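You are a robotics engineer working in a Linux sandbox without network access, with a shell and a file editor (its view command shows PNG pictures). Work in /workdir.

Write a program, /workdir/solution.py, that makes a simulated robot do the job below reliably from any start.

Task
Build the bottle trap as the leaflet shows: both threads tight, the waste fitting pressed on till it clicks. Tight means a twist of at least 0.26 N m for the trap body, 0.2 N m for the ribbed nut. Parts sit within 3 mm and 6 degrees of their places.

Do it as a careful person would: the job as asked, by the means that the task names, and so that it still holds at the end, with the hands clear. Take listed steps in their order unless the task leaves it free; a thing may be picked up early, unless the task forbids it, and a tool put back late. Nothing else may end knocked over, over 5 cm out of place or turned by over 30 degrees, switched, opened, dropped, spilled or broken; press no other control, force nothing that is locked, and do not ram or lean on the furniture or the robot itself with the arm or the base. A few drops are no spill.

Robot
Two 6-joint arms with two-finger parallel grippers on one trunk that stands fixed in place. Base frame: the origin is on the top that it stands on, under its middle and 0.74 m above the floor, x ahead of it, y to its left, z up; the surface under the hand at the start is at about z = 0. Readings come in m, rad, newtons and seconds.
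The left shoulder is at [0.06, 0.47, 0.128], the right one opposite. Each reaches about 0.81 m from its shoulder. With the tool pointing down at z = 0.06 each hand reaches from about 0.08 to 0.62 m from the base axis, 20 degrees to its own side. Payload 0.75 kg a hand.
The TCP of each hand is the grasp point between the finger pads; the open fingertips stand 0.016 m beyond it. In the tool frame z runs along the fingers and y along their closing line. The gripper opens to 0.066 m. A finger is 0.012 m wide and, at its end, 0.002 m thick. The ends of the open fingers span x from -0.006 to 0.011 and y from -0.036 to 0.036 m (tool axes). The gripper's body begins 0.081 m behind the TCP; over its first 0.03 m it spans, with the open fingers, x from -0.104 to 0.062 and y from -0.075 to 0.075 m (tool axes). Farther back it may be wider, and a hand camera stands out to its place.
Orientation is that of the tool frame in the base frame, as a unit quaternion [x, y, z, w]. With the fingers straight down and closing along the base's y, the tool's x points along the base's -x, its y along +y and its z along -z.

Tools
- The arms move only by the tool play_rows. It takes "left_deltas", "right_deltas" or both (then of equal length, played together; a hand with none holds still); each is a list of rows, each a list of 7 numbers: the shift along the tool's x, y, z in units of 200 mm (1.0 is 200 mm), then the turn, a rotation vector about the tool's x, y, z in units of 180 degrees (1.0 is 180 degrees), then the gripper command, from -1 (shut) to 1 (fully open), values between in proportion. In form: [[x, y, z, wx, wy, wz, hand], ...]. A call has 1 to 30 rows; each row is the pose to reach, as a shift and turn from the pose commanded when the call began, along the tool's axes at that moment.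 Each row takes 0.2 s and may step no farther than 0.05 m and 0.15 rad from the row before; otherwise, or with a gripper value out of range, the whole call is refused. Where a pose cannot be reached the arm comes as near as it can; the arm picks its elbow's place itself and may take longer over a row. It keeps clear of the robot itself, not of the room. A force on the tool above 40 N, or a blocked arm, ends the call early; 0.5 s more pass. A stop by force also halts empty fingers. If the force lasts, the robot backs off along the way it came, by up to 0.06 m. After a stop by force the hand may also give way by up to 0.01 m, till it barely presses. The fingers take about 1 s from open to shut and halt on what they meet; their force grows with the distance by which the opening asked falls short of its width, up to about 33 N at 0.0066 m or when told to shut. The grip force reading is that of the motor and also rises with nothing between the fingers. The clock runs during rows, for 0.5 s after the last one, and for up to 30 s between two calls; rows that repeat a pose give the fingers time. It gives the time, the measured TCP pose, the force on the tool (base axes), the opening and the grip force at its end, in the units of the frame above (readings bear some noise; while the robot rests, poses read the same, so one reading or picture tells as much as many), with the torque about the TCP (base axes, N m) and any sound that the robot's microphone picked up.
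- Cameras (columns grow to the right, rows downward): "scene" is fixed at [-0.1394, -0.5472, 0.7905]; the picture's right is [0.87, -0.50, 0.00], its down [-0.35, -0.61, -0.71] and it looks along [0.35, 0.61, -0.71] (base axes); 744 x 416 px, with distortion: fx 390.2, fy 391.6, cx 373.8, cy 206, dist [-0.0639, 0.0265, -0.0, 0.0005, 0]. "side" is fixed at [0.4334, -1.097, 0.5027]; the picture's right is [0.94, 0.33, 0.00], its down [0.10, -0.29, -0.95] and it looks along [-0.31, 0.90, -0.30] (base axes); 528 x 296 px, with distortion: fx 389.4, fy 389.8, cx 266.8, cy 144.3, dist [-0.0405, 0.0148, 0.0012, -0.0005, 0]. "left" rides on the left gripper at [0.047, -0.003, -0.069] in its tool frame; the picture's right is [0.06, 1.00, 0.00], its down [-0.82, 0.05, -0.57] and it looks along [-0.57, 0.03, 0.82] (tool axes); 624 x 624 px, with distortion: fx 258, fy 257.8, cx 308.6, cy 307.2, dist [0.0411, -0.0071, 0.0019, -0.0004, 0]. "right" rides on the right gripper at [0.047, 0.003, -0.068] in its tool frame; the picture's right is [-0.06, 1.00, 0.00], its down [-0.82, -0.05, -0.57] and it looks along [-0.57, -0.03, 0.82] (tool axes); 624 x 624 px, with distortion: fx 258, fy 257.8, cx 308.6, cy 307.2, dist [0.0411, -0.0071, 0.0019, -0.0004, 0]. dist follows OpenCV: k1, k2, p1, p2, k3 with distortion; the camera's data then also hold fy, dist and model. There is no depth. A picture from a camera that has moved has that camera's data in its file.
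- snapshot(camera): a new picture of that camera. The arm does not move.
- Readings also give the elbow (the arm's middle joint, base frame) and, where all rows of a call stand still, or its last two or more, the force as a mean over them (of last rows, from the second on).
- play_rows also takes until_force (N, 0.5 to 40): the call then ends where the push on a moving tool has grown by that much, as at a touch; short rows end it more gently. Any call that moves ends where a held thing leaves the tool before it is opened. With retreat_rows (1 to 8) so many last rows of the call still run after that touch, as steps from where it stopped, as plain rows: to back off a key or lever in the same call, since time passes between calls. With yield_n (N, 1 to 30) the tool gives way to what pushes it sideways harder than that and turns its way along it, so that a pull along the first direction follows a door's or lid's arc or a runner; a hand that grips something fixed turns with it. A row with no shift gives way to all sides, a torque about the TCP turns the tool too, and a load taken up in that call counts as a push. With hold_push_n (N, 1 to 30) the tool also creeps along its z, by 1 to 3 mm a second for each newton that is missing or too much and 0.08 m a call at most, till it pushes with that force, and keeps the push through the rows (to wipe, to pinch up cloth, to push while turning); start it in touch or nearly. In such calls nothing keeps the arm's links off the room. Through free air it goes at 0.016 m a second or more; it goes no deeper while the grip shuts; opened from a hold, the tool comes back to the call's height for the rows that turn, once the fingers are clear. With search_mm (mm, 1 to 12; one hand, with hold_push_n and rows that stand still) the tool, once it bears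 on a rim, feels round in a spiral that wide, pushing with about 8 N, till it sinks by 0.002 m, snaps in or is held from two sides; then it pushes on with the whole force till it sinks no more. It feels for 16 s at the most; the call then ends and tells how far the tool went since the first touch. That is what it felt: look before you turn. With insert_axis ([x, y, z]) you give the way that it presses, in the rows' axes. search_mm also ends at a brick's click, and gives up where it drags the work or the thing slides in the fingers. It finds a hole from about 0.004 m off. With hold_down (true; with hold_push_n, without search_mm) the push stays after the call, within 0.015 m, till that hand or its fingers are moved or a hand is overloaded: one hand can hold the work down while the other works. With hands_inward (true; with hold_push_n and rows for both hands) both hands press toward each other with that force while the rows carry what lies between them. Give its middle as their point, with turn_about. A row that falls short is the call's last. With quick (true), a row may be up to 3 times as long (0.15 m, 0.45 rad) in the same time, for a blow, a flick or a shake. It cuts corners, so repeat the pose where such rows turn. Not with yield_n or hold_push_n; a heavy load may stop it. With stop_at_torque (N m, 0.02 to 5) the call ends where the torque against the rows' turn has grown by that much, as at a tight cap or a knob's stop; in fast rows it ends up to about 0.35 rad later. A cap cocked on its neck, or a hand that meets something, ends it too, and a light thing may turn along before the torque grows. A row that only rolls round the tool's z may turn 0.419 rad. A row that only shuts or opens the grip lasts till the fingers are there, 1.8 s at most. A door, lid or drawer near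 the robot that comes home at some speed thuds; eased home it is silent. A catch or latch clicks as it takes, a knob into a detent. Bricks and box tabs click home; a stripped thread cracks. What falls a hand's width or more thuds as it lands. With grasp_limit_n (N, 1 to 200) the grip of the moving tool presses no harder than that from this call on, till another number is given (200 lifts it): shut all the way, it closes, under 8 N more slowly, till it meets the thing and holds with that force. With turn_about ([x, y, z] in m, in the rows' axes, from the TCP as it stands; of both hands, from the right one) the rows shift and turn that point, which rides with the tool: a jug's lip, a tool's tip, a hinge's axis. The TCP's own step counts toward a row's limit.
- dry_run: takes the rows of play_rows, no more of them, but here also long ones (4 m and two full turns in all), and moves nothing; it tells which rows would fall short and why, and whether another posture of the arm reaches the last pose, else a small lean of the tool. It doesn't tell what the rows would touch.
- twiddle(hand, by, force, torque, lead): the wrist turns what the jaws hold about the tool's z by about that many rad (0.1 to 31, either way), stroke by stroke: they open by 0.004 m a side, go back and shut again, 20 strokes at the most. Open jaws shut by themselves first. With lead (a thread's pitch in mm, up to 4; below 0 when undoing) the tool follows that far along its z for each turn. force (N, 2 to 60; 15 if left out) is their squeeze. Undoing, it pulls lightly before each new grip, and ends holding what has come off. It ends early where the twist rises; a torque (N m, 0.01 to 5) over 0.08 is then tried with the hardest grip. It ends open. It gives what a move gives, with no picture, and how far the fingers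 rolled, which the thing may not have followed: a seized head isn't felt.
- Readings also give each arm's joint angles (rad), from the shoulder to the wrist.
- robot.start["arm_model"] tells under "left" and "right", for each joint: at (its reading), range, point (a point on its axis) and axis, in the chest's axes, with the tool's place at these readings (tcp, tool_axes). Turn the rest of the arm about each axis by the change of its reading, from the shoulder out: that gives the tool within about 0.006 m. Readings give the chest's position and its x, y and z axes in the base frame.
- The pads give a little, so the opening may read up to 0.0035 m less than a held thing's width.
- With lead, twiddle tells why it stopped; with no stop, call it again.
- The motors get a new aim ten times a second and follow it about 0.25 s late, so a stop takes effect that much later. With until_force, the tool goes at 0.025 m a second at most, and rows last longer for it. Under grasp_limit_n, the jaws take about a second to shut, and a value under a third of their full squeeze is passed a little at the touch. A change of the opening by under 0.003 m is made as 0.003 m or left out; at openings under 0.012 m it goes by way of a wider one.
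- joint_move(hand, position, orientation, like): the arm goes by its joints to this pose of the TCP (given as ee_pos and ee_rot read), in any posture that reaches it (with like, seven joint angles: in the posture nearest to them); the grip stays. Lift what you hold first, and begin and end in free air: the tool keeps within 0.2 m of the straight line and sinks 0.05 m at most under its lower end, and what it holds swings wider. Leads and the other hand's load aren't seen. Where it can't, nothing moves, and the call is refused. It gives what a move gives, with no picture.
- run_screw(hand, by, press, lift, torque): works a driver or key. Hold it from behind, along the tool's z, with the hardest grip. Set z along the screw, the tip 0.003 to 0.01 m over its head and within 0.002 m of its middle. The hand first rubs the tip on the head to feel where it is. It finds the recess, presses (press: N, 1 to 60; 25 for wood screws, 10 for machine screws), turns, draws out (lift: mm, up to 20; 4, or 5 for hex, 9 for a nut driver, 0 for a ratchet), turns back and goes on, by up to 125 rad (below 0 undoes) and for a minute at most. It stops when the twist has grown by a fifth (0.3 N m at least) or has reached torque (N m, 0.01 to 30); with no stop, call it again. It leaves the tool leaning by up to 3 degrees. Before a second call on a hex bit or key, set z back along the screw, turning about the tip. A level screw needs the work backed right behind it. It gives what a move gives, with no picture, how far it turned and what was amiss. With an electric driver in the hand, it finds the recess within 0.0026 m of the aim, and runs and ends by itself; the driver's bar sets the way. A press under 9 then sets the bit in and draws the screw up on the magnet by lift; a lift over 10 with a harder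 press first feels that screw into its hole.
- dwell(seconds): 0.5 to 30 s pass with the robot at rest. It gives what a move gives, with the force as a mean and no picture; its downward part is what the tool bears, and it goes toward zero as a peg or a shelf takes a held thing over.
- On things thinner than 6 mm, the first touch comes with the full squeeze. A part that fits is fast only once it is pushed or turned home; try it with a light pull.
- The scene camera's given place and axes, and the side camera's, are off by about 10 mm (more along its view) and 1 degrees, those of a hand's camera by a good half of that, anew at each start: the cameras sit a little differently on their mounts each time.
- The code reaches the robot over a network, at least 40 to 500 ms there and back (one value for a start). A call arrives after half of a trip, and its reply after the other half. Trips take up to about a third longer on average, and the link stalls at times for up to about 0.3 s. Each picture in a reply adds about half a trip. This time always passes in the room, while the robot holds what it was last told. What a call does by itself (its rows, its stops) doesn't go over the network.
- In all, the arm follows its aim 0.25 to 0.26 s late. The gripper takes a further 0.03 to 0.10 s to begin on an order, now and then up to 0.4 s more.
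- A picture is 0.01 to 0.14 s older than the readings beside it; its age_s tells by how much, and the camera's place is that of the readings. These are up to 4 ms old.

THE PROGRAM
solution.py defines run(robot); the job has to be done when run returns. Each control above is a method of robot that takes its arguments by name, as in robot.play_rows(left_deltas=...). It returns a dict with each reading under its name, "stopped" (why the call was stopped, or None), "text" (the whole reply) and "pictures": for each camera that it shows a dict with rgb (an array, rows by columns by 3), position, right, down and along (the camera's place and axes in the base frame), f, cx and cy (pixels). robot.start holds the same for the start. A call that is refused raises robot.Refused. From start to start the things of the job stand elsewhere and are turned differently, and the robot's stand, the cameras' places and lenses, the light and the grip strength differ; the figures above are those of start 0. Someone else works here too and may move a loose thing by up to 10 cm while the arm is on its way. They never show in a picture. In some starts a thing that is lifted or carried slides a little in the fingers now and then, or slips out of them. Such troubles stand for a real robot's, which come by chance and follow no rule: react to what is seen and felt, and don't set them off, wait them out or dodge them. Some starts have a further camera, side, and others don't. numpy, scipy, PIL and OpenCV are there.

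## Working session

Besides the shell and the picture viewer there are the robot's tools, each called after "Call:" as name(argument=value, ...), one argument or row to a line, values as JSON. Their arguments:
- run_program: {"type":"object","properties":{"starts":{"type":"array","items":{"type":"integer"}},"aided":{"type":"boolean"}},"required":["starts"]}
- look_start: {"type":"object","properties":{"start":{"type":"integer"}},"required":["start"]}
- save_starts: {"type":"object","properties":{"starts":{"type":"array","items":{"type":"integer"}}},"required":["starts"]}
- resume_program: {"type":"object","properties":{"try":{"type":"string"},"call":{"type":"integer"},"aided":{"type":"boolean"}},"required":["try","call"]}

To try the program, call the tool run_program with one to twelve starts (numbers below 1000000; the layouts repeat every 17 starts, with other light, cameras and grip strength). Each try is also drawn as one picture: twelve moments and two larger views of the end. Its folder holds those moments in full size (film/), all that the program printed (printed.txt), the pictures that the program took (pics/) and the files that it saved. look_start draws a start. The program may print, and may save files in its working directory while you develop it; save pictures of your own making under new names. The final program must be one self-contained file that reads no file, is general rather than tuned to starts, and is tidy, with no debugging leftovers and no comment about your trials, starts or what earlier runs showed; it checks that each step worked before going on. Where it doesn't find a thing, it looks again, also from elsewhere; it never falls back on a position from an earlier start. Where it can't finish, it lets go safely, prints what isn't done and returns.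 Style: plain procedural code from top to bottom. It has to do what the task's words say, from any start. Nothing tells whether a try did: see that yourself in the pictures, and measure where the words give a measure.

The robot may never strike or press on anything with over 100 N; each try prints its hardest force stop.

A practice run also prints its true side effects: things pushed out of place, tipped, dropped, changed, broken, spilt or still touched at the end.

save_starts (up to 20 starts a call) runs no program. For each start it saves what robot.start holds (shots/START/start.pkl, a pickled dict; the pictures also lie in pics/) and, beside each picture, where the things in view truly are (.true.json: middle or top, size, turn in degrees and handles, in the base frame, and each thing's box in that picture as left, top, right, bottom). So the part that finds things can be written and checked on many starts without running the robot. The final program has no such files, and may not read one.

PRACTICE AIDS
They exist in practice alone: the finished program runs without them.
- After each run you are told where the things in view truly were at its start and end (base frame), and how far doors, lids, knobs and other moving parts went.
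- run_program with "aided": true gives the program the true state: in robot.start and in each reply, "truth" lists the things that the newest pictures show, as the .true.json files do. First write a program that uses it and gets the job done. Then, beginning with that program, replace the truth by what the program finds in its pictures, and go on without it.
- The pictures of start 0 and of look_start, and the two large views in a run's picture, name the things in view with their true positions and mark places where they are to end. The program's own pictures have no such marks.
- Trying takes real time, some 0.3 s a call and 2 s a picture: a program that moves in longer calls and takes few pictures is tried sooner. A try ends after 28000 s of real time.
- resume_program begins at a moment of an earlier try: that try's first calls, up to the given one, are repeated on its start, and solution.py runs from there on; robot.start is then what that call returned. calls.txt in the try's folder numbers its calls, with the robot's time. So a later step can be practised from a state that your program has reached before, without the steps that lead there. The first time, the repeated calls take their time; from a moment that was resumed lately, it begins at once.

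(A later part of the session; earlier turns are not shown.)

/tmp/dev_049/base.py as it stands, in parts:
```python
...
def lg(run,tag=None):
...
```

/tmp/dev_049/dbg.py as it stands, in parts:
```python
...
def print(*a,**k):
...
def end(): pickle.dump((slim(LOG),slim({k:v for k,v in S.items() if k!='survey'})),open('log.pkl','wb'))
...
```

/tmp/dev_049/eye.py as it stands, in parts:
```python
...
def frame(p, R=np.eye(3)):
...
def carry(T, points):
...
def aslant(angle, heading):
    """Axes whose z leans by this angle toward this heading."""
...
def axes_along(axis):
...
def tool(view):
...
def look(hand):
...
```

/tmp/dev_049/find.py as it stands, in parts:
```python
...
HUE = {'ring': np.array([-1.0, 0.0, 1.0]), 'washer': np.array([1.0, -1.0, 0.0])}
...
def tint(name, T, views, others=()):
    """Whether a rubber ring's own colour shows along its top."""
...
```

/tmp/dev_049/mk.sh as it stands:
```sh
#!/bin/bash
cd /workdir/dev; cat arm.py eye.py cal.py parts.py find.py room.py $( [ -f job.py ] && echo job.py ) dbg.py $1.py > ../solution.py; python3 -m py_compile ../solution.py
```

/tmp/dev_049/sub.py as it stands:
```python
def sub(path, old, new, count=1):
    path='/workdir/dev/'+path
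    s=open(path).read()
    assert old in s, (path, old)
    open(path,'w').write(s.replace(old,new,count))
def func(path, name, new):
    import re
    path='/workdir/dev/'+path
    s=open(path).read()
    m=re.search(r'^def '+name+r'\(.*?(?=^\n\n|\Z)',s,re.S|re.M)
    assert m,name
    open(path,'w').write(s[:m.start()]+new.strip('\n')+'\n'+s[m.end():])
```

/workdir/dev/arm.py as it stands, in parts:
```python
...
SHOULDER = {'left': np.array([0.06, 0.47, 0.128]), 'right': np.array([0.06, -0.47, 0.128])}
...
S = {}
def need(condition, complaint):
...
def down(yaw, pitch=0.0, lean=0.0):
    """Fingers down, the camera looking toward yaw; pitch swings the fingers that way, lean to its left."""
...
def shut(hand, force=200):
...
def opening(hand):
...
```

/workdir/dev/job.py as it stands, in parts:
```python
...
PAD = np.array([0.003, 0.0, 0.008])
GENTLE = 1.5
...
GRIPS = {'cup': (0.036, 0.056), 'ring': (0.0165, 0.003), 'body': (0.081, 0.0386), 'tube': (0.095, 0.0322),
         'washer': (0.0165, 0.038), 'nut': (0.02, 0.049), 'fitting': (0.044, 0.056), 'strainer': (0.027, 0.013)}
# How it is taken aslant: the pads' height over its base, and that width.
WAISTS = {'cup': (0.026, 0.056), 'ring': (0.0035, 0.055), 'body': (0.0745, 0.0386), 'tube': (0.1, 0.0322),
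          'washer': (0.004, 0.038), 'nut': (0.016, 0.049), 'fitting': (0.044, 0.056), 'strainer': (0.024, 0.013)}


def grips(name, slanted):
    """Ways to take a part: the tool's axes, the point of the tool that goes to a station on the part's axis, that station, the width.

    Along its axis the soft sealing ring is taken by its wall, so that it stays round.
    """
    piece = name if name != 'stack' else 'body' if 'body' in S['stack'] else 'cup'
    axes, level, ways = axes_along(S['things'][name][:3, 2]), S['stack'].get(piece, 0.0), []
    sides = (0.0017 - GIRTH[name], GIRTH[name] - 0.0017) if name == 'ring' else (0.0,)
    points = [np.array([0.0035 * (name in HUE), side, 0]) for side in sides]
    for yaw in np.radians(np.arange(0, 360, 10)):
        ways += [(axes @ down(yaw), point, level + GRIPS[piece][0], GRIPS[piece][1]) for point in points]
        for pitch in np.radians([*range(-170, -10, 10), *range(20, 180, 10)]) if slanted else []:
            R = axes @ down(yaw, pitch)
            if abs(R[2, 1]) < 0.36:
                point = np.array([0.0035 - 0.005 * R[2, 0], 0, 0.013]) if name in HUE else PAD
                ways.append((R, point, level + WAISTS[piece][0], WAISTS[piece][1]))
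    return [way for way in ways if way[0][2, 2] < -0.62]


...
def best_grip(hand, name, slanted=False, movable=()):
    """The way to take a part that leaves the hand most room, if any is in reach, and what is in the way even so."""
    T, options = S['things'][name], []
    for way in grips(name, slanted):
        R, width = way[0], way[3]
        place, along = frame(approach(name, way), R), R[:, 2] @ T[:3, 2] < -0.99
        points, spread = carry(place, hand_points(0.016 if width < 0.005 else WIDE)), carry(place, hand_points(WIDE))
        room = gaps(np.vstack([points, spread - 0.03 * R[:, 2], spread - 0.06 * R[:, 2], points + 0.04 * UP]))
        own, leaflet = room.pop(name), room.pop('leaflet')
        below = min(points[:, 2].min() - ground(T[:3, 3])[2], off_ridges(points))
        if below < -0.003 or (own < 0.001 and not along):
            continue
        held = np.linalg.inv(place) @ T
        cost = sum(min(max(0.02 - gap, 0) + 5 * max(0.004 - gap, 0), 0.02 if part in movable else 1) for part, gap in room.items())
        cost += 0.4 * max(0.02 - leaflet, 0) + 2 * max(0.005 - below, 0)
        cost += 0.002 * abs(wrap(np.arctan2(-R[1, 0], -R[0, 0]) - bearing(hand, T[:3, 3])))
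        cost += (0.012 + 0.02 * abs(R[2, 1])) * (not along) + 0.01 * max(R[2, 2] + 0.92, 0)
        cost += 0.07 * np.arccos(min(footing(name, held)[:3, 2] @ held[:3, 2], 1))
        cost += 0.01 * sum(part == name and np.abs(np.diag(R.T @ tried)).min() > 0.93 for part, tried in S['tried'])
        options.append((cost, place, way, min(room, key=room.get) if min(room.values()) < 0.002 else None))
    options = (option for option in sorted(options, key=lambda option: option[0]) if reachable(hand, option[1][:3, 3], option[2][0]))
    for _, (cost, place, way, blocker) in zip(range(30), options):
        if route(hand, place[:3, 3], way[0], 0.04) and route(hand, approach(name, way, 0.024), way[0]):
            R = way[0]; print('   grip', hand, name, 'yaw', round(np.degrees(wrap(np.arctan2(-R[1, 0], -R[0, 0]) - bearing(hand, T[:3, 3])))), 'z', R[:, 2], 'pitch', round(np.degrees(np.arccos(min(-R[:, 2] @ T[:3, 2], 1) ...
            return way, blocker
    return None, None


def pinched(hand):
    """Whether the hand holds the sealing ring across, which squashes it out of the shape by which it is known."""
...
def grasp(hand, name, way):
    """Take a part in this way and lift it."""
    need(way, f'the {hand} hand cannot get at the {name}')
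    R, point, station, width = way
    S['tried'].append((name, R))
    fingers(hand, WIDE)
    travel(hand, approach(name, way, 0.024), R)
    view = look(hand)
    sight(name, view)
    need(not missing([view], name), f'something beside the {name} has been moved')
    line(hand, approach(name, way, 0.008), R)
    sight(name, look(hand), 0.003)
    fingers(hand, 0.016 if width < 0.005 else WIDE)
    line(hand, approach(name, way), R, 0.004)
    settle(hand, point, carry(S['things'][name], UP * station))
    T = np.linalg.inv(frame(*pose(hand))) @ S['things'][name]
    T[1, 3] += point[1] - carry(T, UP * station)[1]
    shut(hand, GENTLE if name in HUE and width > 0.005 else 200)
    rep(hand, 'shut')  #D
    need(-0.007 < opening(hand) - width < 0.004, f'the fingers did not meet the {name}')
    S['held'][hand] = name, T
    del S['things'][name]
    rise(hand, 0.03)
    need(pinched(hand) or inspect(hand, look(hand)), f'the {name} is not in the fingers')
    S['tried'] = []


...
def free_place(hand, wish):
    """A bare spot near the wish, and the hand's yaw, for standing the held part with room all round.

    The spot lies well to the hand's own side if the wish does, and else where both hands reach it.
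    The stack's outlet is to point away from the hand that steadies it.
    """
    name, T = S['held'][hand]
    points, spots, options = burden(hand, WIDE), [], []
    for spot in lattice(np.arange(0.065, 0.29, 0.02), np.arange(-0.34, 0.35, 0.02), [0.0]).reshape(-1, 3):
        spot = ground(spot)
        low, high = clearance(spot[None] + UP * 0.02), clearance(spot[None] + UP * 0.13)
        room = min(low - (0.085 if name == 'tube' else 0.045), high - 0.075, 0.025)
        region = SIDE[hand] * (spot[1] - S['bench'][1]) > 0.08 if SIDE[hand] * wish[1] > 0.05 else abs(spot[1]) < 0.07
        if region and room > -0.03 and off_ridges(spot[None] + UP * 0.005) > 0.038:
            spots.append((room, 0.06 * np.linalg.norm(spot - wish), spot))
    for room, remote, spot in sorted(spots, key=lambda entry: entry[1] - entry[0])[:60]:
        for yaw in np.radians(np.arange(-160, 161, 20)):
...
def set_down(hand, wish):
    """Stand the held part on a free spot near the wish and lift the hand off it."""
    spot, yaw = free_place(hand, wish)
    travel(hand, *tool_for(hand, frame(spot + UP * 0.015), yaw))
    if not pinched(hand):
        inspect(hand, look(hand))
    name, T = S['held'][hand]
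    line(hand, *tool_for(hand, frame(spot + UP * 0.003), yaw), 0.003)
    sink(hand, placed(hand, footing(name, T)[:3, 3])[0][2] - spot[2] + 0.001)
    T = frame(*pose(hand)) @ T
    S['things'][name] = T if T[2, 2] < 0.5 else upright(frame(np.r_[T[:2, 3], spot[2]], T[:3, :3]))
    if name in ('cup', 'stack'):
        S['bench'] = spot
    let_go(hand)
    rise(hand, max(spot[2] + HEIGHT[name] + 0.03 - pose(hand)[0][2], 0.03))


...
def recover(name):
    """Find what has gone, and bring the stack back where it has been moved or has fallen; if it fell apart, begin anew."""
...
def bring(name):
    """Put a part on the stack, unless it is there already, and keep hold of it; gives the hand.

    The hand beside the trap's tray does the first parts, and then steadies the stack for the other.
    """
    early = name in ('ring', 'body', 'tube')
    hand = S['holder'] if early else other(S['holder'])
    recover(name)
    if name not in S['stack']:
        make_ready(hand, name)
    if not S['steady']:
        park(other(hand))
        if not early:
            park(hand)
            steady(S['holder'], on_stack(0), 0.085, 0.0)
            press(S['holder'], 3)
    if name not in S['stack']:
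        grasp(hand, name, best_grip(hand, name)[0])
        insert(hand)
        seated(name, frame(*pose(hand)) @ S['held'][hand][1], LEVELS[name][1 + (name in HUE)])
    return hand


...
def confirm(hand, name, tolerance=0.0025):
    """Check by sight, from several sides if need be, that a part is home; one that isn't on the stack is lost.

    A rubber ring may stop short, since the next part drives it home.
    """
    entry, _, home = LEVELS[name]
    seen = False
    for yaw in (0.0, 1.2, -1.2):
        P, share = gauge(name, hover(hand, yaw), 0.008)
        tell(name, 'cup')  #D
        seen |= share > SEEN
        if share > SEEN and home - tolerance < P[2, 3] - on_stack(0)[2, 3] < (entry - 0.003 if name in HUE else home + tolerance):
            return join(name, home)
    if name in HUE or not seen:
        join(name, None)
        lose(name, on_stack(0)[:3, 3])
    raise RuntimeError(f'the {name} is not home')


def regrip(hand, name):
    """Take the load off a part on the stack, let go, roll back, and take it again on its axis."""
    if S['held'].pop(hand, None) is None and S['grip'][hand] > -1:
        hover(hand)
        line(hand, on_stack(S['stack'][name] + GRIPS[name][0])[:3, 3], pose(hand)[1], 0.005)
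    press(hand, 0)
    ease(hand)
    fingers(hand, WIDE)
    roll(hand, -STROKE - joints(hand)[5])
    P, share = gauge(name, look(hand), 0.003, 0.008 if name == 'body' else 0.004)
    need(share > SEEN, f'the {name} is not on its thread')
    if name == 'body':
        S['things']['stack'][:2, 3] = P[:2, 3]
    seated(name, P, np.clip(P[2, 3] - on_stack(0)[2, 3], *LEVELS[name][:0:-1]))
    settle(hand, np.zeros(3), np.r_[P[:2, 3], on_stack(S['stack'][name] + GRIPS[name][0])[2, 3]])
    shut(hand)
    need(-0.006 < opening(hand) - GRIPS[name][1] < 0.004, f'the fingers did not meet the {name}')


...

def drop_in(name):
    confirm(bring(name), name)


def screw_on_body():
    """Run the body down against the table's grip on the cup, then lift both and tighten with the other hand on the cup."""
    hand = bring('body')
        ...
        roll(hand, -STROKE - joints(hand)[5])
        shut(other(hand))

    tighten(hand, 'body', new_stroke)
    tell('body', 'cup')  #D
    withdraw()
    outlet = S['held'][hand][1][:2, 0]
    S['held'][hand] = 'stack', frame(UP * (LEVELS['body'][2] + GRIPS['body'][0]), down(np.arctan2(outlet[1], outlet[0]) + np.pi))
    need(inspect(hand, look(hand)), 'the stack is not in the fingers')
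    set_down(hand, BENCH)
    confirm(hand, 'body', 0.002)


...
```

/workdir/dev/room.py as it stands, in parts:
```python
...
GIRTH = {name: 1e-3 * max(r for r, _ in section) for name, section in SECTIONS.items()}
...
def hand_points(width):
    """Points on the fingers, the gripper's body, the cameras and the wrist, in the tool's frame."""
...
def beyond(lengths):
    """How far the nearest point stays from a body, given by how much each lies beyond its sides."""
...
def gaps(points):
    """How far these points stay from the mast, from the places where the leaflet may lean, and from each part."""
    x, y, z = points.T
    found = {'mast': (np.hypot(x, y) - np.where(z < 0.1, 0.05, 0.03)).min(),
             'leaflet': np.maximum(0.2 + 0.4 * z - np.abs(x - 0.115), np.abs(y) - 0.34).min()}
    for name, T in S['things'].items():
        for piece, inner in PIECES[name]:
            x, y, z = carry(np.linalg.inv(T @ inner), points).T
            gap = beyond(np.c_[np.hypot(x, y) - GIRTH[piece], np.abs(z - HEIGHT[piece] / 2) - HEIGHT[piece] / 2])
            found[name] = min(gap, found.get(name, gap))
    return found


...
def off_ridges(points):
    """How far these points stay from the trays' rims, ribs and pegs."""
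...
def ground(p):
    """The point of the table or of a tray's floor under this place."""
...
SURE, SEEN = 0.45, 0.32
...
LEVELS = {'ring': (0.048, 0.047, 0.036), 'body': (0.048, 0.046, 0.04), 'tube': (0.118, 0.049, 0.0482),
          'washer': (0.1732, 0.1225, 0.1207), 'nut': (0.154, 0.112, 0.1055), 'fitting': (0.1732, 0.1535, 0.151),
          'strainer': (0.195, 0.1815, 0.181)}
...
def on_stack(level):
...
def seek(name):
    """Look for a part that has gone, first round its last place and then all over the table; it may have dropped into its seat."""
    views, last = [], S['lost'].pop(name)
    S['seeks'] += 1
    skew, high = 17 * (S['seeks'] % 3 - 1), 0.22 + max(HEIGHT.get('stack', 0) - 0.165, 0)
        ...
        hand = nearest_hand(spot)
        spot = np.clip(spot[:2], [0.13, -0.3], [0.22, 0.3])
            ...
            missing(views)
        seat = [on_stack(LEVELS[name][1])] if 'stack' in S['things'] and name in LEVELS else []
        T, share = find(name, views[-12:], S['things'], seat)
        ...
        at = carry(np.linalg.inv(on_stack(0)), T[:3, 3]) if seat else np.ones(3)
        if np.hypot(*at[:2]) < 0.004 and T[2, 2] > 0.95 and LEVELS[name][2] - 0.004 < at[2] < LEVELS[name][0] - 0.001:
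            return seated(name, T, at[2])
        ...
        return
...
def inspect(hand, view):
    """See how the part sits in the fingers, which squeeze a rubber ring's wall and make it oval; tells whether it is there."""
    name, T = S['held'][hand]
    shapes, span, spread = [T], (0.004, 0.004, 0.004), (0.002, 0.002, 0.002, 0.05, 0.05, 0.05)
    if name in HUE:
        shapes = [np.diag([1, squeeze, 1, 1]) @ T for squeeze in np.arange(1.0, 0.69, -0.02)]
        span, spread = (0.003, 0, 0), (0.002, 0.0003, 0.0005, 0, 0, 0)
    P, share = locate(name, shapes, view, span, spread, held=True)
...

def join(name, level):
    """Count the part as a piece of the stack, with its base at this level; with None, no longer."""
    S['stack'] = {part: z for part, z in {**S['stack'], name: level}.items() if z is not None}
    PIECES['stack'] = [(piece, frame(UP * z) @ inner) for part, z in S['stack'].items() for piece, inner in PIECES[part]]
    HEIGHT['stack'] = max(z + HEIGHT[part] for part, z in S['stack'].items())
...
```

```bash
cd /workdir; for s in 52 57; do sed -n '/CHECKPOINT 4/,/CHECKPOINT 5/p' runs/050_start$s/log.txt | cut -c1-200 | grep -v "TRUTH \(cup\|tube\)\|side"; done; grep -B14 -A12 Trouble runs/050_start54/log.txt | sed -n 1,75p | cut -c1-200
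```

```text
CHECKPOINT 4 call 399 sim 622 14:14:21
   grip right washer yaw 2 z [-0.  0. -1.] pitch 0 cost 0.1 None
#412 648s steady left p [163.4  -0.7  85.3] z [ 12.5 -55.9] q5 0.04 F [0.2, 1.8, 0.4] T [-0.28, -0.06, -0.01] w 0.052 g 32.4
   grip right washer yaw 2 z [-0.  0. -1.] pitch 0 cost 0.1 None
   sight washer [  67.5 -212.    12.4] moved [ 0.6 -0.2 -0.4] tilt [0. 0.] 0.75
   sight washer [  67.6 -211.6   11.8] moved [ 0.   0.3 -0.6] tilt [0. 0.] 0.74
#425 668s shut right p [  67.4 -207.5   28.9] z [-0.4  0.2] q5 -0.04 F [-0.7, 1.7, -0.5] T [0.05, -0.11, 0.03] w 0.0354 g 1.1
   squeeze 0.94   held washer [ 4.3 -0.1 17.2] tilt [-0.   0.3] moved [0.5 0.  0.2] w 0.0354 0.65
   squeeze 0.94   held washer [ 4.3 -0.1 17.5] tilt [-0.   0.3] moved [0.  0.  0.3] w 0.0354 0.59
   sight stack [162.1  -0.7  -0.1] moved [-1.5 -1.3 -0.1] tilt [-0.1  0. ] 0.59
   TRUTH washer [0.165, 0.001, 0.18] yaw -177.0 tilt 0 [0.177, 0.183] 
   entered -1.2 41.5
   rests -0.4
#443 698s  right p [166.   -1.4 139.5] z [0.2 0.2] q5 1.56 F [5.0, 23.7, 2.7] T [-0.31, 0.19, -0.01] w 0.0374 g 4.7
   sight stack [162.2  -0.8  -0.1] moved [ 0.1 -0.1 -0. ] tilt [-0.1  0.1] 0.7
   gauge washer [161.9  -0.4 119.8] moved [ 0.1  0.1 -0.7] 0.7 True
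   TRUTH washer [0.165, 0.001, 0.124] yaw -175.0 tilt 0 [0.121, 0.127] 
CHECKPOINT 5 call 452 sim 711 14:17:06
CHECKPOINT 4 call 448 sim 713 14:16:29
   grip left washer yaw 70 z [ 0.  0. -1.] pitch 0 cost 17.9 None
#462 740s steady right p [164.6  -1.4  86.6] z [12.2 56. ] q5 -0.05 F [-0.3, -1.7, 0.5] T [0.27, -0.1, 0.08] w 0.0522 g 28.4
   grip left washer yaw 70 z [ 0.  0. -1.] pitch 0 cost 17.9 None
   sight washer [196.7 233.6  10.8] moved [-0.2 -0.3 -0.8] tilt [0. 0.] 0.84
   sight washer [196.8 233.7  10.4] moved [ 0.1  0.1 -0.4] tilt [0. 0.] 0.85
#474 758s shut left p [200.2 234.5  26. ] z [0. 0.] q5 -1.25 F [-0.2, 0.3, 2.6] T [-0.15, -0.11, -0.01] w 0.0367 g 2.4
   squeeze 0.96   held washer [ 3.1  0.  16.3] tilt [ 0.1 -0.1] moved [-0.4  0.  -0.5] w 0.0365 0.73
   squeeze 0.96   held washer [ 3.3  0.  17. ] tilt [ 0.1 -0.1] moved [0.2 0.  0.7] w 0.0365 0.71
   sight stack [165.8   0.7  -0.3] moved [ 0.4  1.5 -0.3] tilt [0.4 0.1] 0.57
   TRUTH washer [0.168, 0.001, 0.179] yaw 99.0 tilt 0 [0.176, 0.182] 
   entered -2.3 40.4
   rests 0.8
#491 784s  left p [169.7   1.3 140. ] z [-0.4 -0.2] q5 -1.6 F [4.9, -22.0, 2.5] T [0.43, 0.04, -0.03] w 0.0385 g 4.2
   sight stack [165.4   0.7  -0.4] moved [-0.4 -0.  -0.2] tilt [ 0.4 -0. ] 0.74
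   gauge washer [166.1   0.9 115.9] moved [-0.2  0.3 -4.4] 0.66 True
   TRUTH washer [0.168, 0.001, 0.124] yaw 97.0 tilt 0 [0.121, 0.127] 
   sight stack [165.2   1.2  -0.6] moved [-0.2  0.5 -0.2] tilt [ 0.5 -0.2] 0.64
   gauge washer [166.3   0.9 120.1] moved [-0.1  0.2 -0. ] 0.72 True
   TRUTH washer [0.168, 0.001, 0.124] yaw 97.0 tilt 0 [0.121, 0.127] 
CHECKPOINT 5 call 505 sim 803 14:19:11
   rests 0.8
#175 285s  left p [140.7 -10.   65.3] z [0.5 0.5] q5 0.04 F [0.0, -1.5, -0.6] T [0.15, 0.03, -0.02] w 0.0026 g 33.4
   sight stack [165.7   2.5   0.7] moved [-0.7  2.7 -0. ] tilt [0. 0.] 0.6
   gauge ring [165.6   2.3  37.5] moved [-0.1 -0.2  0.8] 0.57 True
   TRUTH ring [0.17, 0.0, 0.045] yaw -4.0 tilt 14 [0.034, 0.055] 
   TRUTH cup [0.17, 0.002, 0.024] yaw -59.0 tilt 0 [0.0, 0.048] 
CHECKPOINT 2 call 186 sim 298 14:06:51
   grip left body yaw -127 z [-0.332  0.046 -0.942] pitch 70 cost 20.1 None
   sight body [178.9 258.1  32. ] moved [ 0.3 -0.6  0.2] tilt [56.7 -8. ] 0.73
   sight body [179.3 257.8  32.3] moved [ 0.4 -0.3  0.3] tilt [56.7 -7.9] 0.73
#203 322s shut left p [253.6 247.8  42.2] z [-19.2   3. ] q5 2.75 F [2.6, -0.6, -0.5] T [0.11, 0.31, 0.01] w 0.037 g 32.9
   held body [-67.1   0.5  34.6] tilt [53.7 -0.4] moved [0.1 0.1 0.1] w 0.037 0.79
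   place body [ 65. 340.   0.] 0 cost -7.7
   ! 211 play_rows stopped in row 4 (left hand): the force on the tool passed its limit at 56 N (the readings are from after the stop); the commanded pose is now the measured one
Trouble: the left arm was stopped: stopped in row 4 (left hand): the force on the tool passed its limit at 56 N (the readings are from after the stop); the commanded pose is now the measured one
      at screw_on_body > bring > make_ready > shift > set_down > travel > line > follow > play call 211
   place body [ 65. 340.   0.] 0 cost -13.1
   ! 215 play_rows stopped in row 3 (left hand): the force on the tool passed its limit at 48 N (the readings are from after the stop); the commanded pose is now the measured one
Trouble: the left arm was stopped: stopped in row 3 (left hand): the force on the tool passed its limit at 48 N (the readings are from after the stop); the commanded pose is now the measured one
      at back_off > set_down > travel > swing > follow > play call 215
   place body [ 65. 340.   0.] 0 cost -13.1
   ! 219 play_rows stopped in row 3 (left hand): the force on the tool passed its limit at 40 N (the readings are from after the stop); the commanded pose is now the measured one
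Trouble: the left arm was stopped: stopped in row 3 (left hand): the force on the tool passed its limit at 40 N (the readings are from after the stop); the commanded pose is now the measured one
      at back_off > set_down > travel > swing > follow > play call 219
   place body [ 65. 340.   0.] 0 cost -13.1
   held body [-64.8   0.2  30.9] tilt [54.1 -0.1] moved [ 2.3 -0.3 -3.7] w 0.037 0.6
   grip left body yaw -1 z [ 0.  0. -1.] pitch 0 cost 0.1 None
   grip left body yaw -1 z [ 0.  0. -1.] pitch 0 cost 0.1 None
   sight body [ 62.6 334.8   0.5] moved [-0.9 -0.5  0.5] tilt [0. 0.] 0.66
   sight body [ 62.7 334.8   0.9] moved [0.1 0.1 0.4] tilt [0. 0.] 0.68
#248 386s shut left p [ 62.4 335.   81.5] z [ 0.  -0.1] q5 0.13 F [2.6, 5.7, 7.0] T [0.0, 0.22, -0.01] w 0.037 g 32.6
   held body [-0.5 -0.  80.7] tilt [0.2 0.1] moved [-0.7  0.  -1. ] w 0.037 0.67
   held body [-0.3  0.1 80.3] tilt [ 0.2 -0. ] moved [ 0.2  0.2 -0.4] w 0.037 0.64
   sight stack [165.7   3.6   1. ] moved [-0.1  1.1  0.3] tilt [0. 0.] 0.68
   TRUTH body [0.157, 0.002, 0.091] yaw -178.0 tilt 0 [0.052, 0.13] 
--
#400 619s  left p [164.9   1.6 144. ] z [-0.2  0.1] q5 -1.47 F [4.5, -22.7, 2.8] T [0.36, 0.0, 0.04] w 0.0307 g 32.8
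   sight stack [164.9   1.9   0.2] moved [-0.3  0.6 -0.2] tilt [0. 0.] 0.67
   gauge tube [165.    1.6  47.7] moved [ 0.1 -0.2 -1.5] 0.77 False
   TRUTH tube [0.169, 0.001, 0.111] yaw -78.0 tilt 0 [0.048, 0.173] 
   TRUTH cup [0.169, 0.0, 0.024] yaw 26.0 tilt 0 [0.0, 0.048] 
CHECKPOINT 4 call 408 sim 631 14:14:50
   grip right washer yaw 0 z [ 0.  0. -1.] pitch 0 cost 0.0 None
   side [165.    1.7  -1.4] moved [ 0.1 -0.2 -1.5] tilt [-0.1 -0.2] 0.74 room 15.0
   side miss [-0.9 -0.1 -1. ]
#421 657s steady left p [165.1   0.2  83. ] z [ 12.4 -55.9] q5 0.1 F [-0.3, 0.8, 0.3] T [0.01, 0.0, -0.07] w 0.0521 g 33.6
   grip right washer yaw 0 z [ 0.  0. -1.] pitch 0 cost 0.0 None
   sight washer [  60.1 -209.7   11.8] moved [-0.3  0.2  0. ] tilt [0. 0.] 0.78
   sight washer [  59.9 -209.9   11.7] moved [-0.2 -0.2 -0.1] tilt [0. 0.] 0.78
#433 674s shut right p [  59.8 -207.3   26.4] z [-0.1 -0.1] q5 -0.05 F [1.0, 4.5, 5.6] T [-0.34, 0.04, -0.09] w 0.0523 g 3.3
Trouble: the fingers did not meet the washer
      at <lambda> > drop_in > bring > grasp > need call 433
   grip right washer yaw 30 z [ 0.  0. -1.] pitch 0 cost 1.0 None
   side [165.1   2.4  -1.3] moved [ 0.2  0.5 -1.5] tilt [-0.1 -0.2] 0.75 room 15.0
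   side miss [-2.2 -0.6 -1. ]
#455 719s steady left p [165.8   1.2  81.8] z [ 12.6 -55.9] q5 0.1 F [-0.1, -2.8, 0.1] T [0.44, 0.11, 0.06] w 0.0523 g 32.7
   grip right washer yaw 30 z [ 0.  0. -1.] pitch 0 cost 1.0 None
   sight washer [  59.2 -210.    11.7] moved [-0.6 -0.1 -0. ] tilt [0. 0.] 0.78
   sight washer [  59.3 -209.9   11.8] moved [0.  0.1 0.1] tilt [0. 0.] 0.75
#469 743s shut right p [  57.8 -206.7   28.1] z [-0.3  0.2] q5 -0.58 F [-1.2, 3.8, 0.6] T [-0.35, -0.1, 0.1] w 0.0418 g 2.0
   squeeze 0.7   held washer [ 5.9 -0.  15.9] tilt [-0.2  0.1] moved [ 3.  0. -0.] w 0.0 0.27
Trouble: the washer is not in the fingers
      at <lambda> > drop_in > bring > grasp > need call 472
   squeeze 0.72   held washer [ 8.2 -0.  18.5] tilt [3.1 0.1] moved [5.3 0.  2.6] w 0.0 0.34
   place washer [  65. -300.    4.] 0 cost -14.7
   squeeze 0.82   held washer [10.7 -0.  18.5] tilt [3.1 0.1] moved [ 2.5  0.  -0. ] w 0.0 0.09
   grip right washer yaw -28 z [-0.  0. -1.] pitch 0 cost 10.0 None
   side [165.9   1.8  -0.8] moved [ 1.1 -0.1 -1. ] tilt [-0.1  0. ] 0.74 room 15.0
   side miss [-0.9 -0.1 -1.6]
#506 809s steady left p [166.4  -0.   83.7] z [ 12.3 -56. ] q5 0.1 F [-1.7, 3.0, 3.0] T [0.43, 0.14, 0.07] w 0.0521 g 33.1
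   grip right washer yaw -28 z [-0.  0. -1.] pitch 0 cost 10.0 None
   sight washer [  63.9 -296.6    4. ] moved [-1.2  6.2  0. ] tilt [0. 0.] 0.15
Trouble: the washer is not where it was
      at <lambda> > drop_in > bring > grasp > sight > need call 513
  sought washer [  59.2 -212.2    8.8] 0.97 0.62 6
```

```bash
cd /workdir; ls runs/050_start54/film runs/050_start54/pics | head -70 | tr '\n' ' '; sed -n 205,224p runs/050_start54/calls.txt
```

```text
runs/050_start54/film: 00_0s.png 01_52s.png 02_97s.png 03_178s.png 04_278s.png 05_368s.png 06_510s.png 07_613s.png 08_743s.png 09_878s.png 10_1016s.png 11_1070s.png  runs/050_start54/pics: 000_left.json 000_left.png 000_right.json 000_right.png 000_scene.json 000_scene.png 000_side.json 000_side.png 014_left.json 014_left.png 019_left.json 019_left.png 024_left.json 024_left.png 029_left.json 029_left.png 034_left.json 034_left.png 039_left.json 039_left.png 043_left.json 043_left.png 048_left.json 048_left.png 053_left.json 053_left.png 060_right.json 060_right.png 065_right.json 065_right.png 070_right.json 070_right.png 075_right.json 075_right.png 080_right.json 080_right.png 085_right.json 085_right.png 089_right.json 089_right.png 094_right.json 094_right.png 098_right.json 098_right.png 107_left.json 107_left.png 112_left.json 112_left.png 119_right.json 119_right.png 125_right.json 125_right.png 136_right.json 136_right.png 139_right.json 205 325.4 s dwell
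206 325.5 s snapshot
207 328.1 s dry_run
208 328.4 s dry_run
209 330.4 s play_rows
210 336.2 s play_rows
211 337.4 s play_rows
212 339.7 s joint_move
213 339.8 s dry_run
214 339.9 s dry_run
215 341.2 s play_rows
216 343.8 s joint_move
217 343.9 s dry_run
218 344.1 s dry_run
219 345.1 s play_rows
220 347.1 s joint_move
221 347.2 s dry_run
222 347.3 s dry_run
223 348.9 s play_rows
224 350.5 s dwell
```

View /workdir/runs/050_start54/film.png

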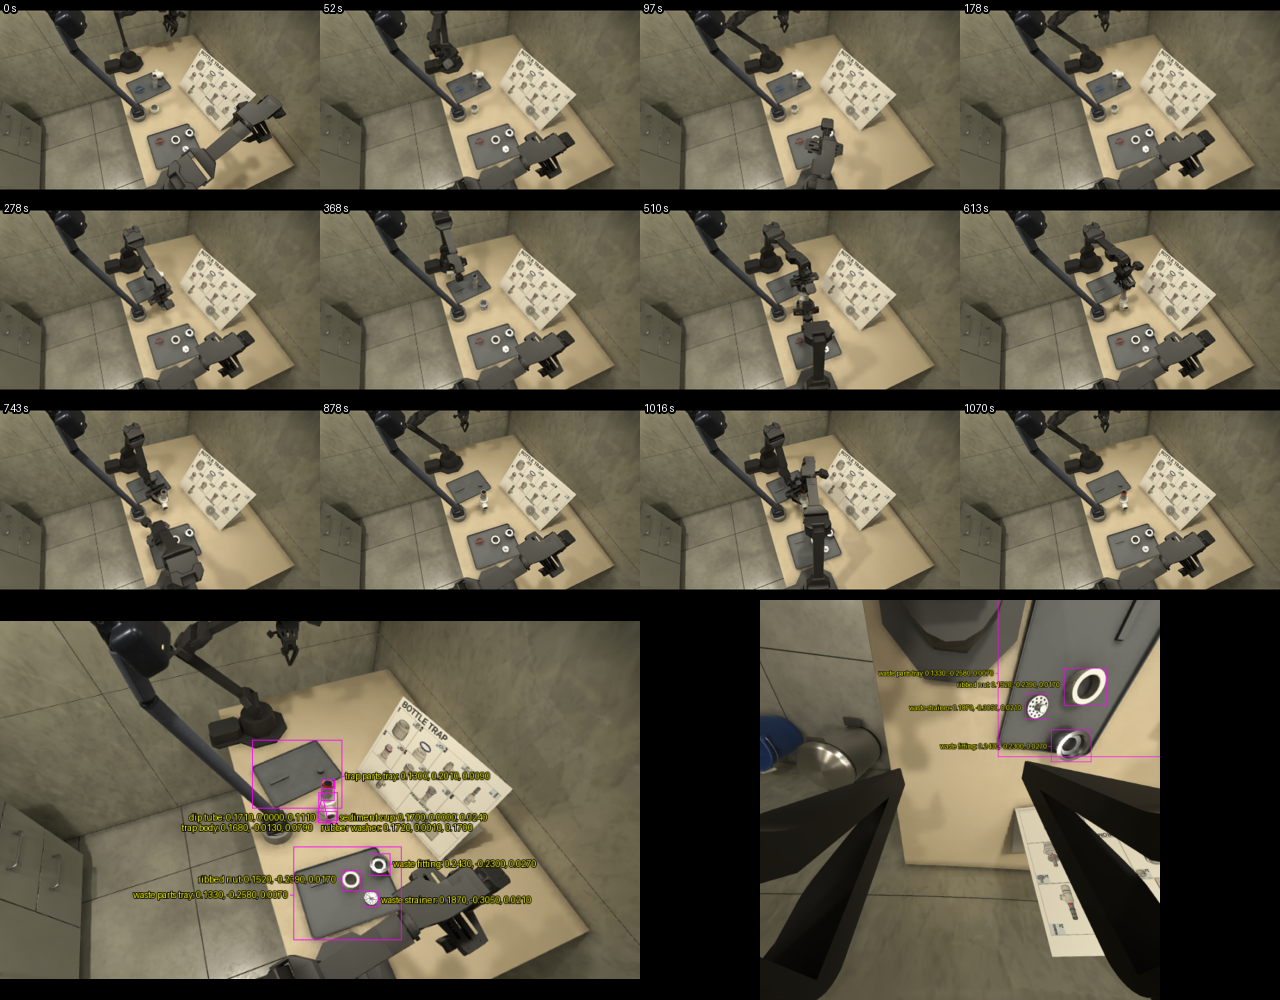

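```bash
cat > /tmp/ed2.py <<'E'
from sub import *
import re
# no slanted grips on rubber
sub('job.py',"""WAISTS = {'cup': (0.026, 0.056), 'ring': (0.0035, 0.055), 'body': (0.0745, 0.0386), 'tube': (0.1, 0.0322),
          'washer': (0.004, 0.038), 'nut': (0.016, 0.049), 'fitting': (0.044, 0.056), 'strainer': (0.024, 0.013)}""",
"""WAISTS = {'cup': 0.026, 'body': 0.0745, 'tube': 0.1, 'nut': 0.016, 'fitting': 0.044, 'strainer': 0.024}""")
sub('job.py',"# How it is taken aslant: the pads' height over its base, and that width.","# The pads' height over its base where it is taken aslant.")
func('job.py','grips','''
def grips(name, slanted):
    """Ways to take a part: the tool's axes, the point of the tool that goes to a station on the part's axis, that station, the width.

    The soft sealing ring is taken by its wall, so that it stays round.
    """
    piece = name if name != 'stack' else 'body' if 'body' in S['stack'] else 'cup'
    axes, level, (height, width) = axes_along(S['things'][name][:3, 2]), S['stack'].get(piece, 0.0), GRIPS[piece]
    sides, ways = (0.0017 - GIRTH[name], GIRTH[name] - 0.0017) if name == 'ring' else (0.0,), []
    for yaw in np.radians(np.arange(0, 360, 10)):
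        ways += [(axes @ down(yaw), np.array([0.0035 * (name in HUE), side, 0]), level + height, width) for side in sides]
        for pitch in np.radians([*range(-170, -10, 10), *range(20, 180, 10)]) if slanted and piece in WAISTS else []:
            R = axes @ down(yaw, pitch)
            if abs(R[2, 1]) < 0.36:
                ways.append((R, PAD, level + WAISTS[piece], width))
    return [way for way in ways if way[0][2, 2] < -0.62]
''')
s=open('job.py').read()
m=re.search(r'^def pinched\(.*?\n\n\n',s,re.S|re.M); open('job.py','w').write(s[:m.start()]+s[m.end():])
sub('job.py',"need(pinched(hand) or inspect(hand, look(hand))","need(inspect(hand, look(hand))")
sub('job.py',"""    if not pinched(hand):
        inspect(hand, look(hand))
""","""    inspect(hand, look(hand))
""")
sub('job.py',"shut(hand, GENTLE if name in HUE and width > 0.005 else 200)","shut(hand, GENTLE if name == 'washer' else 200)")
sub('job.py',"need(-0.007 < opening(hand) - width < 0.004, f'the fingers did not meet the {name}')\n    S['held']","need(abs(opening(hand) - width) < 0.0045, f'the fingers did not meet the {name}')\n    S['held']")
sub('job.py',"below = min(points[:, 2].min() - ground(T[:3, 3])[2], off_ridges(points))","below = min(points[:, 2].min() - ground(T[:3, 3])[2], off_ridges(np.vstack([points, carry(place, hand_points(width))])))")
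sub('job.py',"np.arange(-0.34, 0.35, 0.02)","np.arange(-0.3, 0.31, 0.02)")
sub('room.py',"""             'leaflet': np.maximum(0.2 + 0.4 * z - np.abs(x - 0.115), np.abs(y) - 0.34).min()}""",
"""             'leaflet': np.maximum(0.2 + 0.4 * z - np.abs(x - 0.115), np.abs(y) - 0.34).min(),
             'bases': beyond(np.c_[np.hypot(x - SHOULDER['left'][0], np.abs(y) - SHOULDER['left'][1]) - 0.09, z - 0.17])}""")
sub('room.py',"from the mast, from the places where the leaflet may lean, and from each part.","from the mast, the places where the leaflet may lean, the arms' bases and each part.")
sub('job.py',"""    entry, _, home = LEVELS[name]
    seen = False
""","""    entry, _, home = LEVELS[name]
    seen, (low, high) = False, (home - 0.007, entry - 0.003) if name in HUE else (home - tolerance, home + tolerance)
""")
sub('job.py',"if share > SEEN and home - tolerance < P[2, 3] - on_stack(0)[2, 3] < (entry - 0.003 if name in HUE else home + tolerance):","if share > SEEN and low < P[2, 3] - on_stack(0)[2, 3] < high:")
sub('room.py',"if np.hypot(*at[:2]) < 0.004 and T[2, 2] > 0.95 and LEVELS[name][2] - 0.004 < at[2] < LEVELS[name][0] - 0.001:","if np.hypot(*at[:2]) < 0.006 and T[2, 2] > 0.9 and at[2] < LEVELS[name][0] - 0.001:")
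sub('room.py',"""    join(name, level)


def rest_of""","""    join(name, LEVELS[name][2] if name in HUE else max(level, LEVELS[name][2]))


def rest_of""")
sub('job.py',"LEVELS[name][1 + (name in HUE)])","LEVELS[name][1])")
sub('job.py',"np.clip(P[2, 3] - on_stack(0)[2, 3], *LEVELS[name][:0:-1]))","min(P[2, 3] - on_stack(0)[2, 3], LEVELS[name][1]))")
func('job.py','drop_in','''
def drop_in(name):
    recover(name)
    if name not in HUE or name not in S['stack']:
        confirm(bring(name), name)
''')
sub('room.py',"""    if name in HUE:
        print('   squeeze'""","""    if name in HUE:
        share *= tint(name, tool(view) @ P, [view])
        print('   squeeze'""")
sub('room.py',"which squeeze a rubber ring's wall and make it oval","which make a rubber ring oval")
E
cd /workdir/dev; PYTHONPATH=. python3 /tmp/ed2.py; cd ..; dev/mk.sh e0; grep -h "shut \(left\|right\)" runs/050_start*/log.txt runs/046*/log.txt | awk '{print $(NF-2)}' | sort | uniq -c | tr '\n' ';'
cat > /tmp/t3.py <<'E'
exec(open('/workdir/dev/base.py').read()); exec(open('/workdir/dev/job.py').read())
for run in ('050_start52','050_start54','050_start57','050_start60'):
    L=lg(run,'0')
    for v in L:
        if 0.002<v['width']<0.003 or 0.032<v['width']<0.0368 or v['width']<0.001:
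            name='ring' if 0.002<v['width']<0.003 else 'washer'
            h=v['hand']
            for side in ((-1,1) if name=='ring' else (0,)):
                T=frame([0.0035,side*0.0268,0.0165],down(0)); S['held']={h:(name,T)}
                print(run,v['n'],end=' '); inspect(h,v)
E
python3 /tmp/t3.py | cut -c1-170
```

```text
      1 0.0;      2 0.0012;      5 0.0014;      4 0.0015;      1 0.0016;      1 0.0018;      1 0.0023;      2 0.0026;      1 0.0029;      2 0.0032;      5 0.0034;      3 0.0035;      1 0.0036;      2 0.0117;      1 0.03;      2 0.0301;      1 0.0304;      2 0.0306;      4 0.0307;      3 0.0308;      1 0.0326;      1 0.0348;      1 0.0354;      2 0.0367;      2 0.0368;      2 0.0369;      9 0.037;      3 0.0371;      1 0.0377;      3 0.0378;      2 0.0379;      1 0.038;      1 0.0381;      1 0.0387;      1 0.0418;      2 0.0464;      1 0.0521;      1 0.0523;      1 0.0526;      1 0.0532;      1 0.0533;      2 0.0535;      2 0.0536;      1 0.0538;      1 0.0541;      1 0.0542;      1 0.0543;      1 0.0546;      3 0.0547;      1 0.0548;      1 0.055;050_start52 226    squeeze 0.98Traceback (most recent call last):
  File "/tmp/t3.py", line 10, in <module>
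    print(run,v['n'],end=' '); inspect(h,v)
                               ~~~~~~~^^^^^
  File "<string>", line 362, in inspect
  File "<string>", line 287, in opening
KeyError: 'now'
```

```bash
cd /workdir/dev; cat > /tmp/ed3.py <<'E'
from sub import *
sub('job.py',"need(abs(opening(hand) - width) < 0.0045,","need(-0.0055 < opening(hand) - width < 0.004,")
sub('job.py',"'washer': (0.0165, 0.038)","'washer': (0.0165, 0.039)")
E
PYTHONPATH=. python3 /tmp/ed3.py; cd ..; dev/mk.sh e0; sed -i "s/h=v\['hand'\]/h=v['hand']; S['now']={h+'_grip_width':v['width']}/" /tmp/t3.py; python3 /tmp/t3.py | cut -c1-170; grep -h "held ring" runs/050*/log.txt | head -4
```

```text
050_start52 226    squeeze 0.98   held washer [ 0.9  0.  16.4] tilt [0. 0.] moved [-2.6  0.  -0.1] w 0.0367 0.0
050_start52 232    squeeze 1.0   held washer [-4.3  0.  12.8] tilt [24.6  0. ] moved [-7.8  0.  -3.7] w 0.0367 0.0
050_start52 428    squeeze 0.92   held washer [ 4.6  0.  16.5] tilt [0. 0.] moved [1.1 0.  0. ] w 0.0354 0.63
050_start52 434    squeeze 0.94   held washer [ 4.3  0.  16.4] tilt [0. 0.] moved [ 0.8  0.  -0.1] w 0.0354 0.61
050_start54 159    squeeze 0.96   held ring [  6.1 -26.8  16.5] tilt [0. 0.] moved [ 2.6  0.  -0. ] w 0.0026 0.0
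050_start54 159    squeeze 0.98   held ring [ 4.7 26.8 16.4] tilt [0. 0.] moved [ 1.2  0.  -0.1] w 0.0026 0.69
050_start54 166    squeeze 1.0   held ring [  3.7 -26.8  16.5] tilt [0. 0.] moved [ 0.2  0.  -0. ] w 0.0026 0.0
050_start54 166    squeeze 0.98   held ring [ 4.7 26.8 16.3] tilt [0. 0.] moved [ 1.2  0.  -0.2] w 0.0026 0.58
050_start54 472    squeeze 0.72   held washer [12.   0.  18.7] tilt [-14.8   0. ] moved [8.5 0.  2.2] w 0.0 0.0
050_start54 474    squeeze 0.76   held washer [10.9  0.  18.9] tilt [-9.  0.] moved [7.4 0.  2.4] w 0.0 0.0
050_start54 479    squeeze 0.88   held washer [ 4.6  0.  16.5] tilt [0. 0.] moved [1.1 0.  0. ] w 0.0 0.0
050_start54 617    squeeze 0.84   held washer [ 2.5  0.  15.5] tilt [8.2 0. ] moved [-1.  0. -1.] w 0.0324 0.7
050_start54 623    squeeze 0.84   held washer [ 2.2  0.  16.1] tilt [9.4 0. ] moved [-1.3  0.  -0.4] w 0.0324 0.63
050_start57 182    squeeze 0.98   held ring [  2.4 -26.8  16.3] tilt [0. 0.] moved [-1.1  0.  -0.2] w 0.0029 0.55
050_start57 182    squeeze 0.82   held ring [ 2.7 26.8 16.5] tilt [0. 0.] moved [-0.8  0.  -0. ] w 0.0029 0.0
050_start57 477    squeeze 0.96   held washer [ 3.1  0.  16.2] tilt [0. 0.] moved [-0.4  0.  -0.3] w 0.0365 0.74
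050_start57 483    squeeze 0.96   held washer [ 3.3  0.  17. ] tilt [0. 0.] moved [-0.2  0.   0.5] w 0.0365 0.71
050_start60 426    squeeze 0.94   held washer [ 3.6  0.  16.7] tilt [0. 0.] moved [0.1 0.  0.2] w 0.0348 0.7
050_start60 432    squeeze 0.96   held washer [ 2.  0. 19.] tilt [5.1 0. ] moved [-1.5  0.   2.5] w 0.0348 0.6
   squeeze 0.98   held ring [  3.1 -26.8  16.7] tilt [ 0.1 -0.1] moved [-1.   0.  -0.1] w 0.0018 0.5
   squeeze 1.0   held ring [  3.2 -26.8  16.3] tilt [ 0.1 -0.1] moved [ 0.   0.  -0.5] w 0.0018 0.54
   squeeze 1.0   held ring [ 4.6 26.7 17.1] tilt [-0.1  0.4] moved [0.8 0.  0.1] w 0.0026 0.69
   squeeze 1.0   held ring [ 4.6 26.7 17.1] tilt [-0.1  0.4] moved [-0.1  0.  -0.1] w 0.0026 0.66
```

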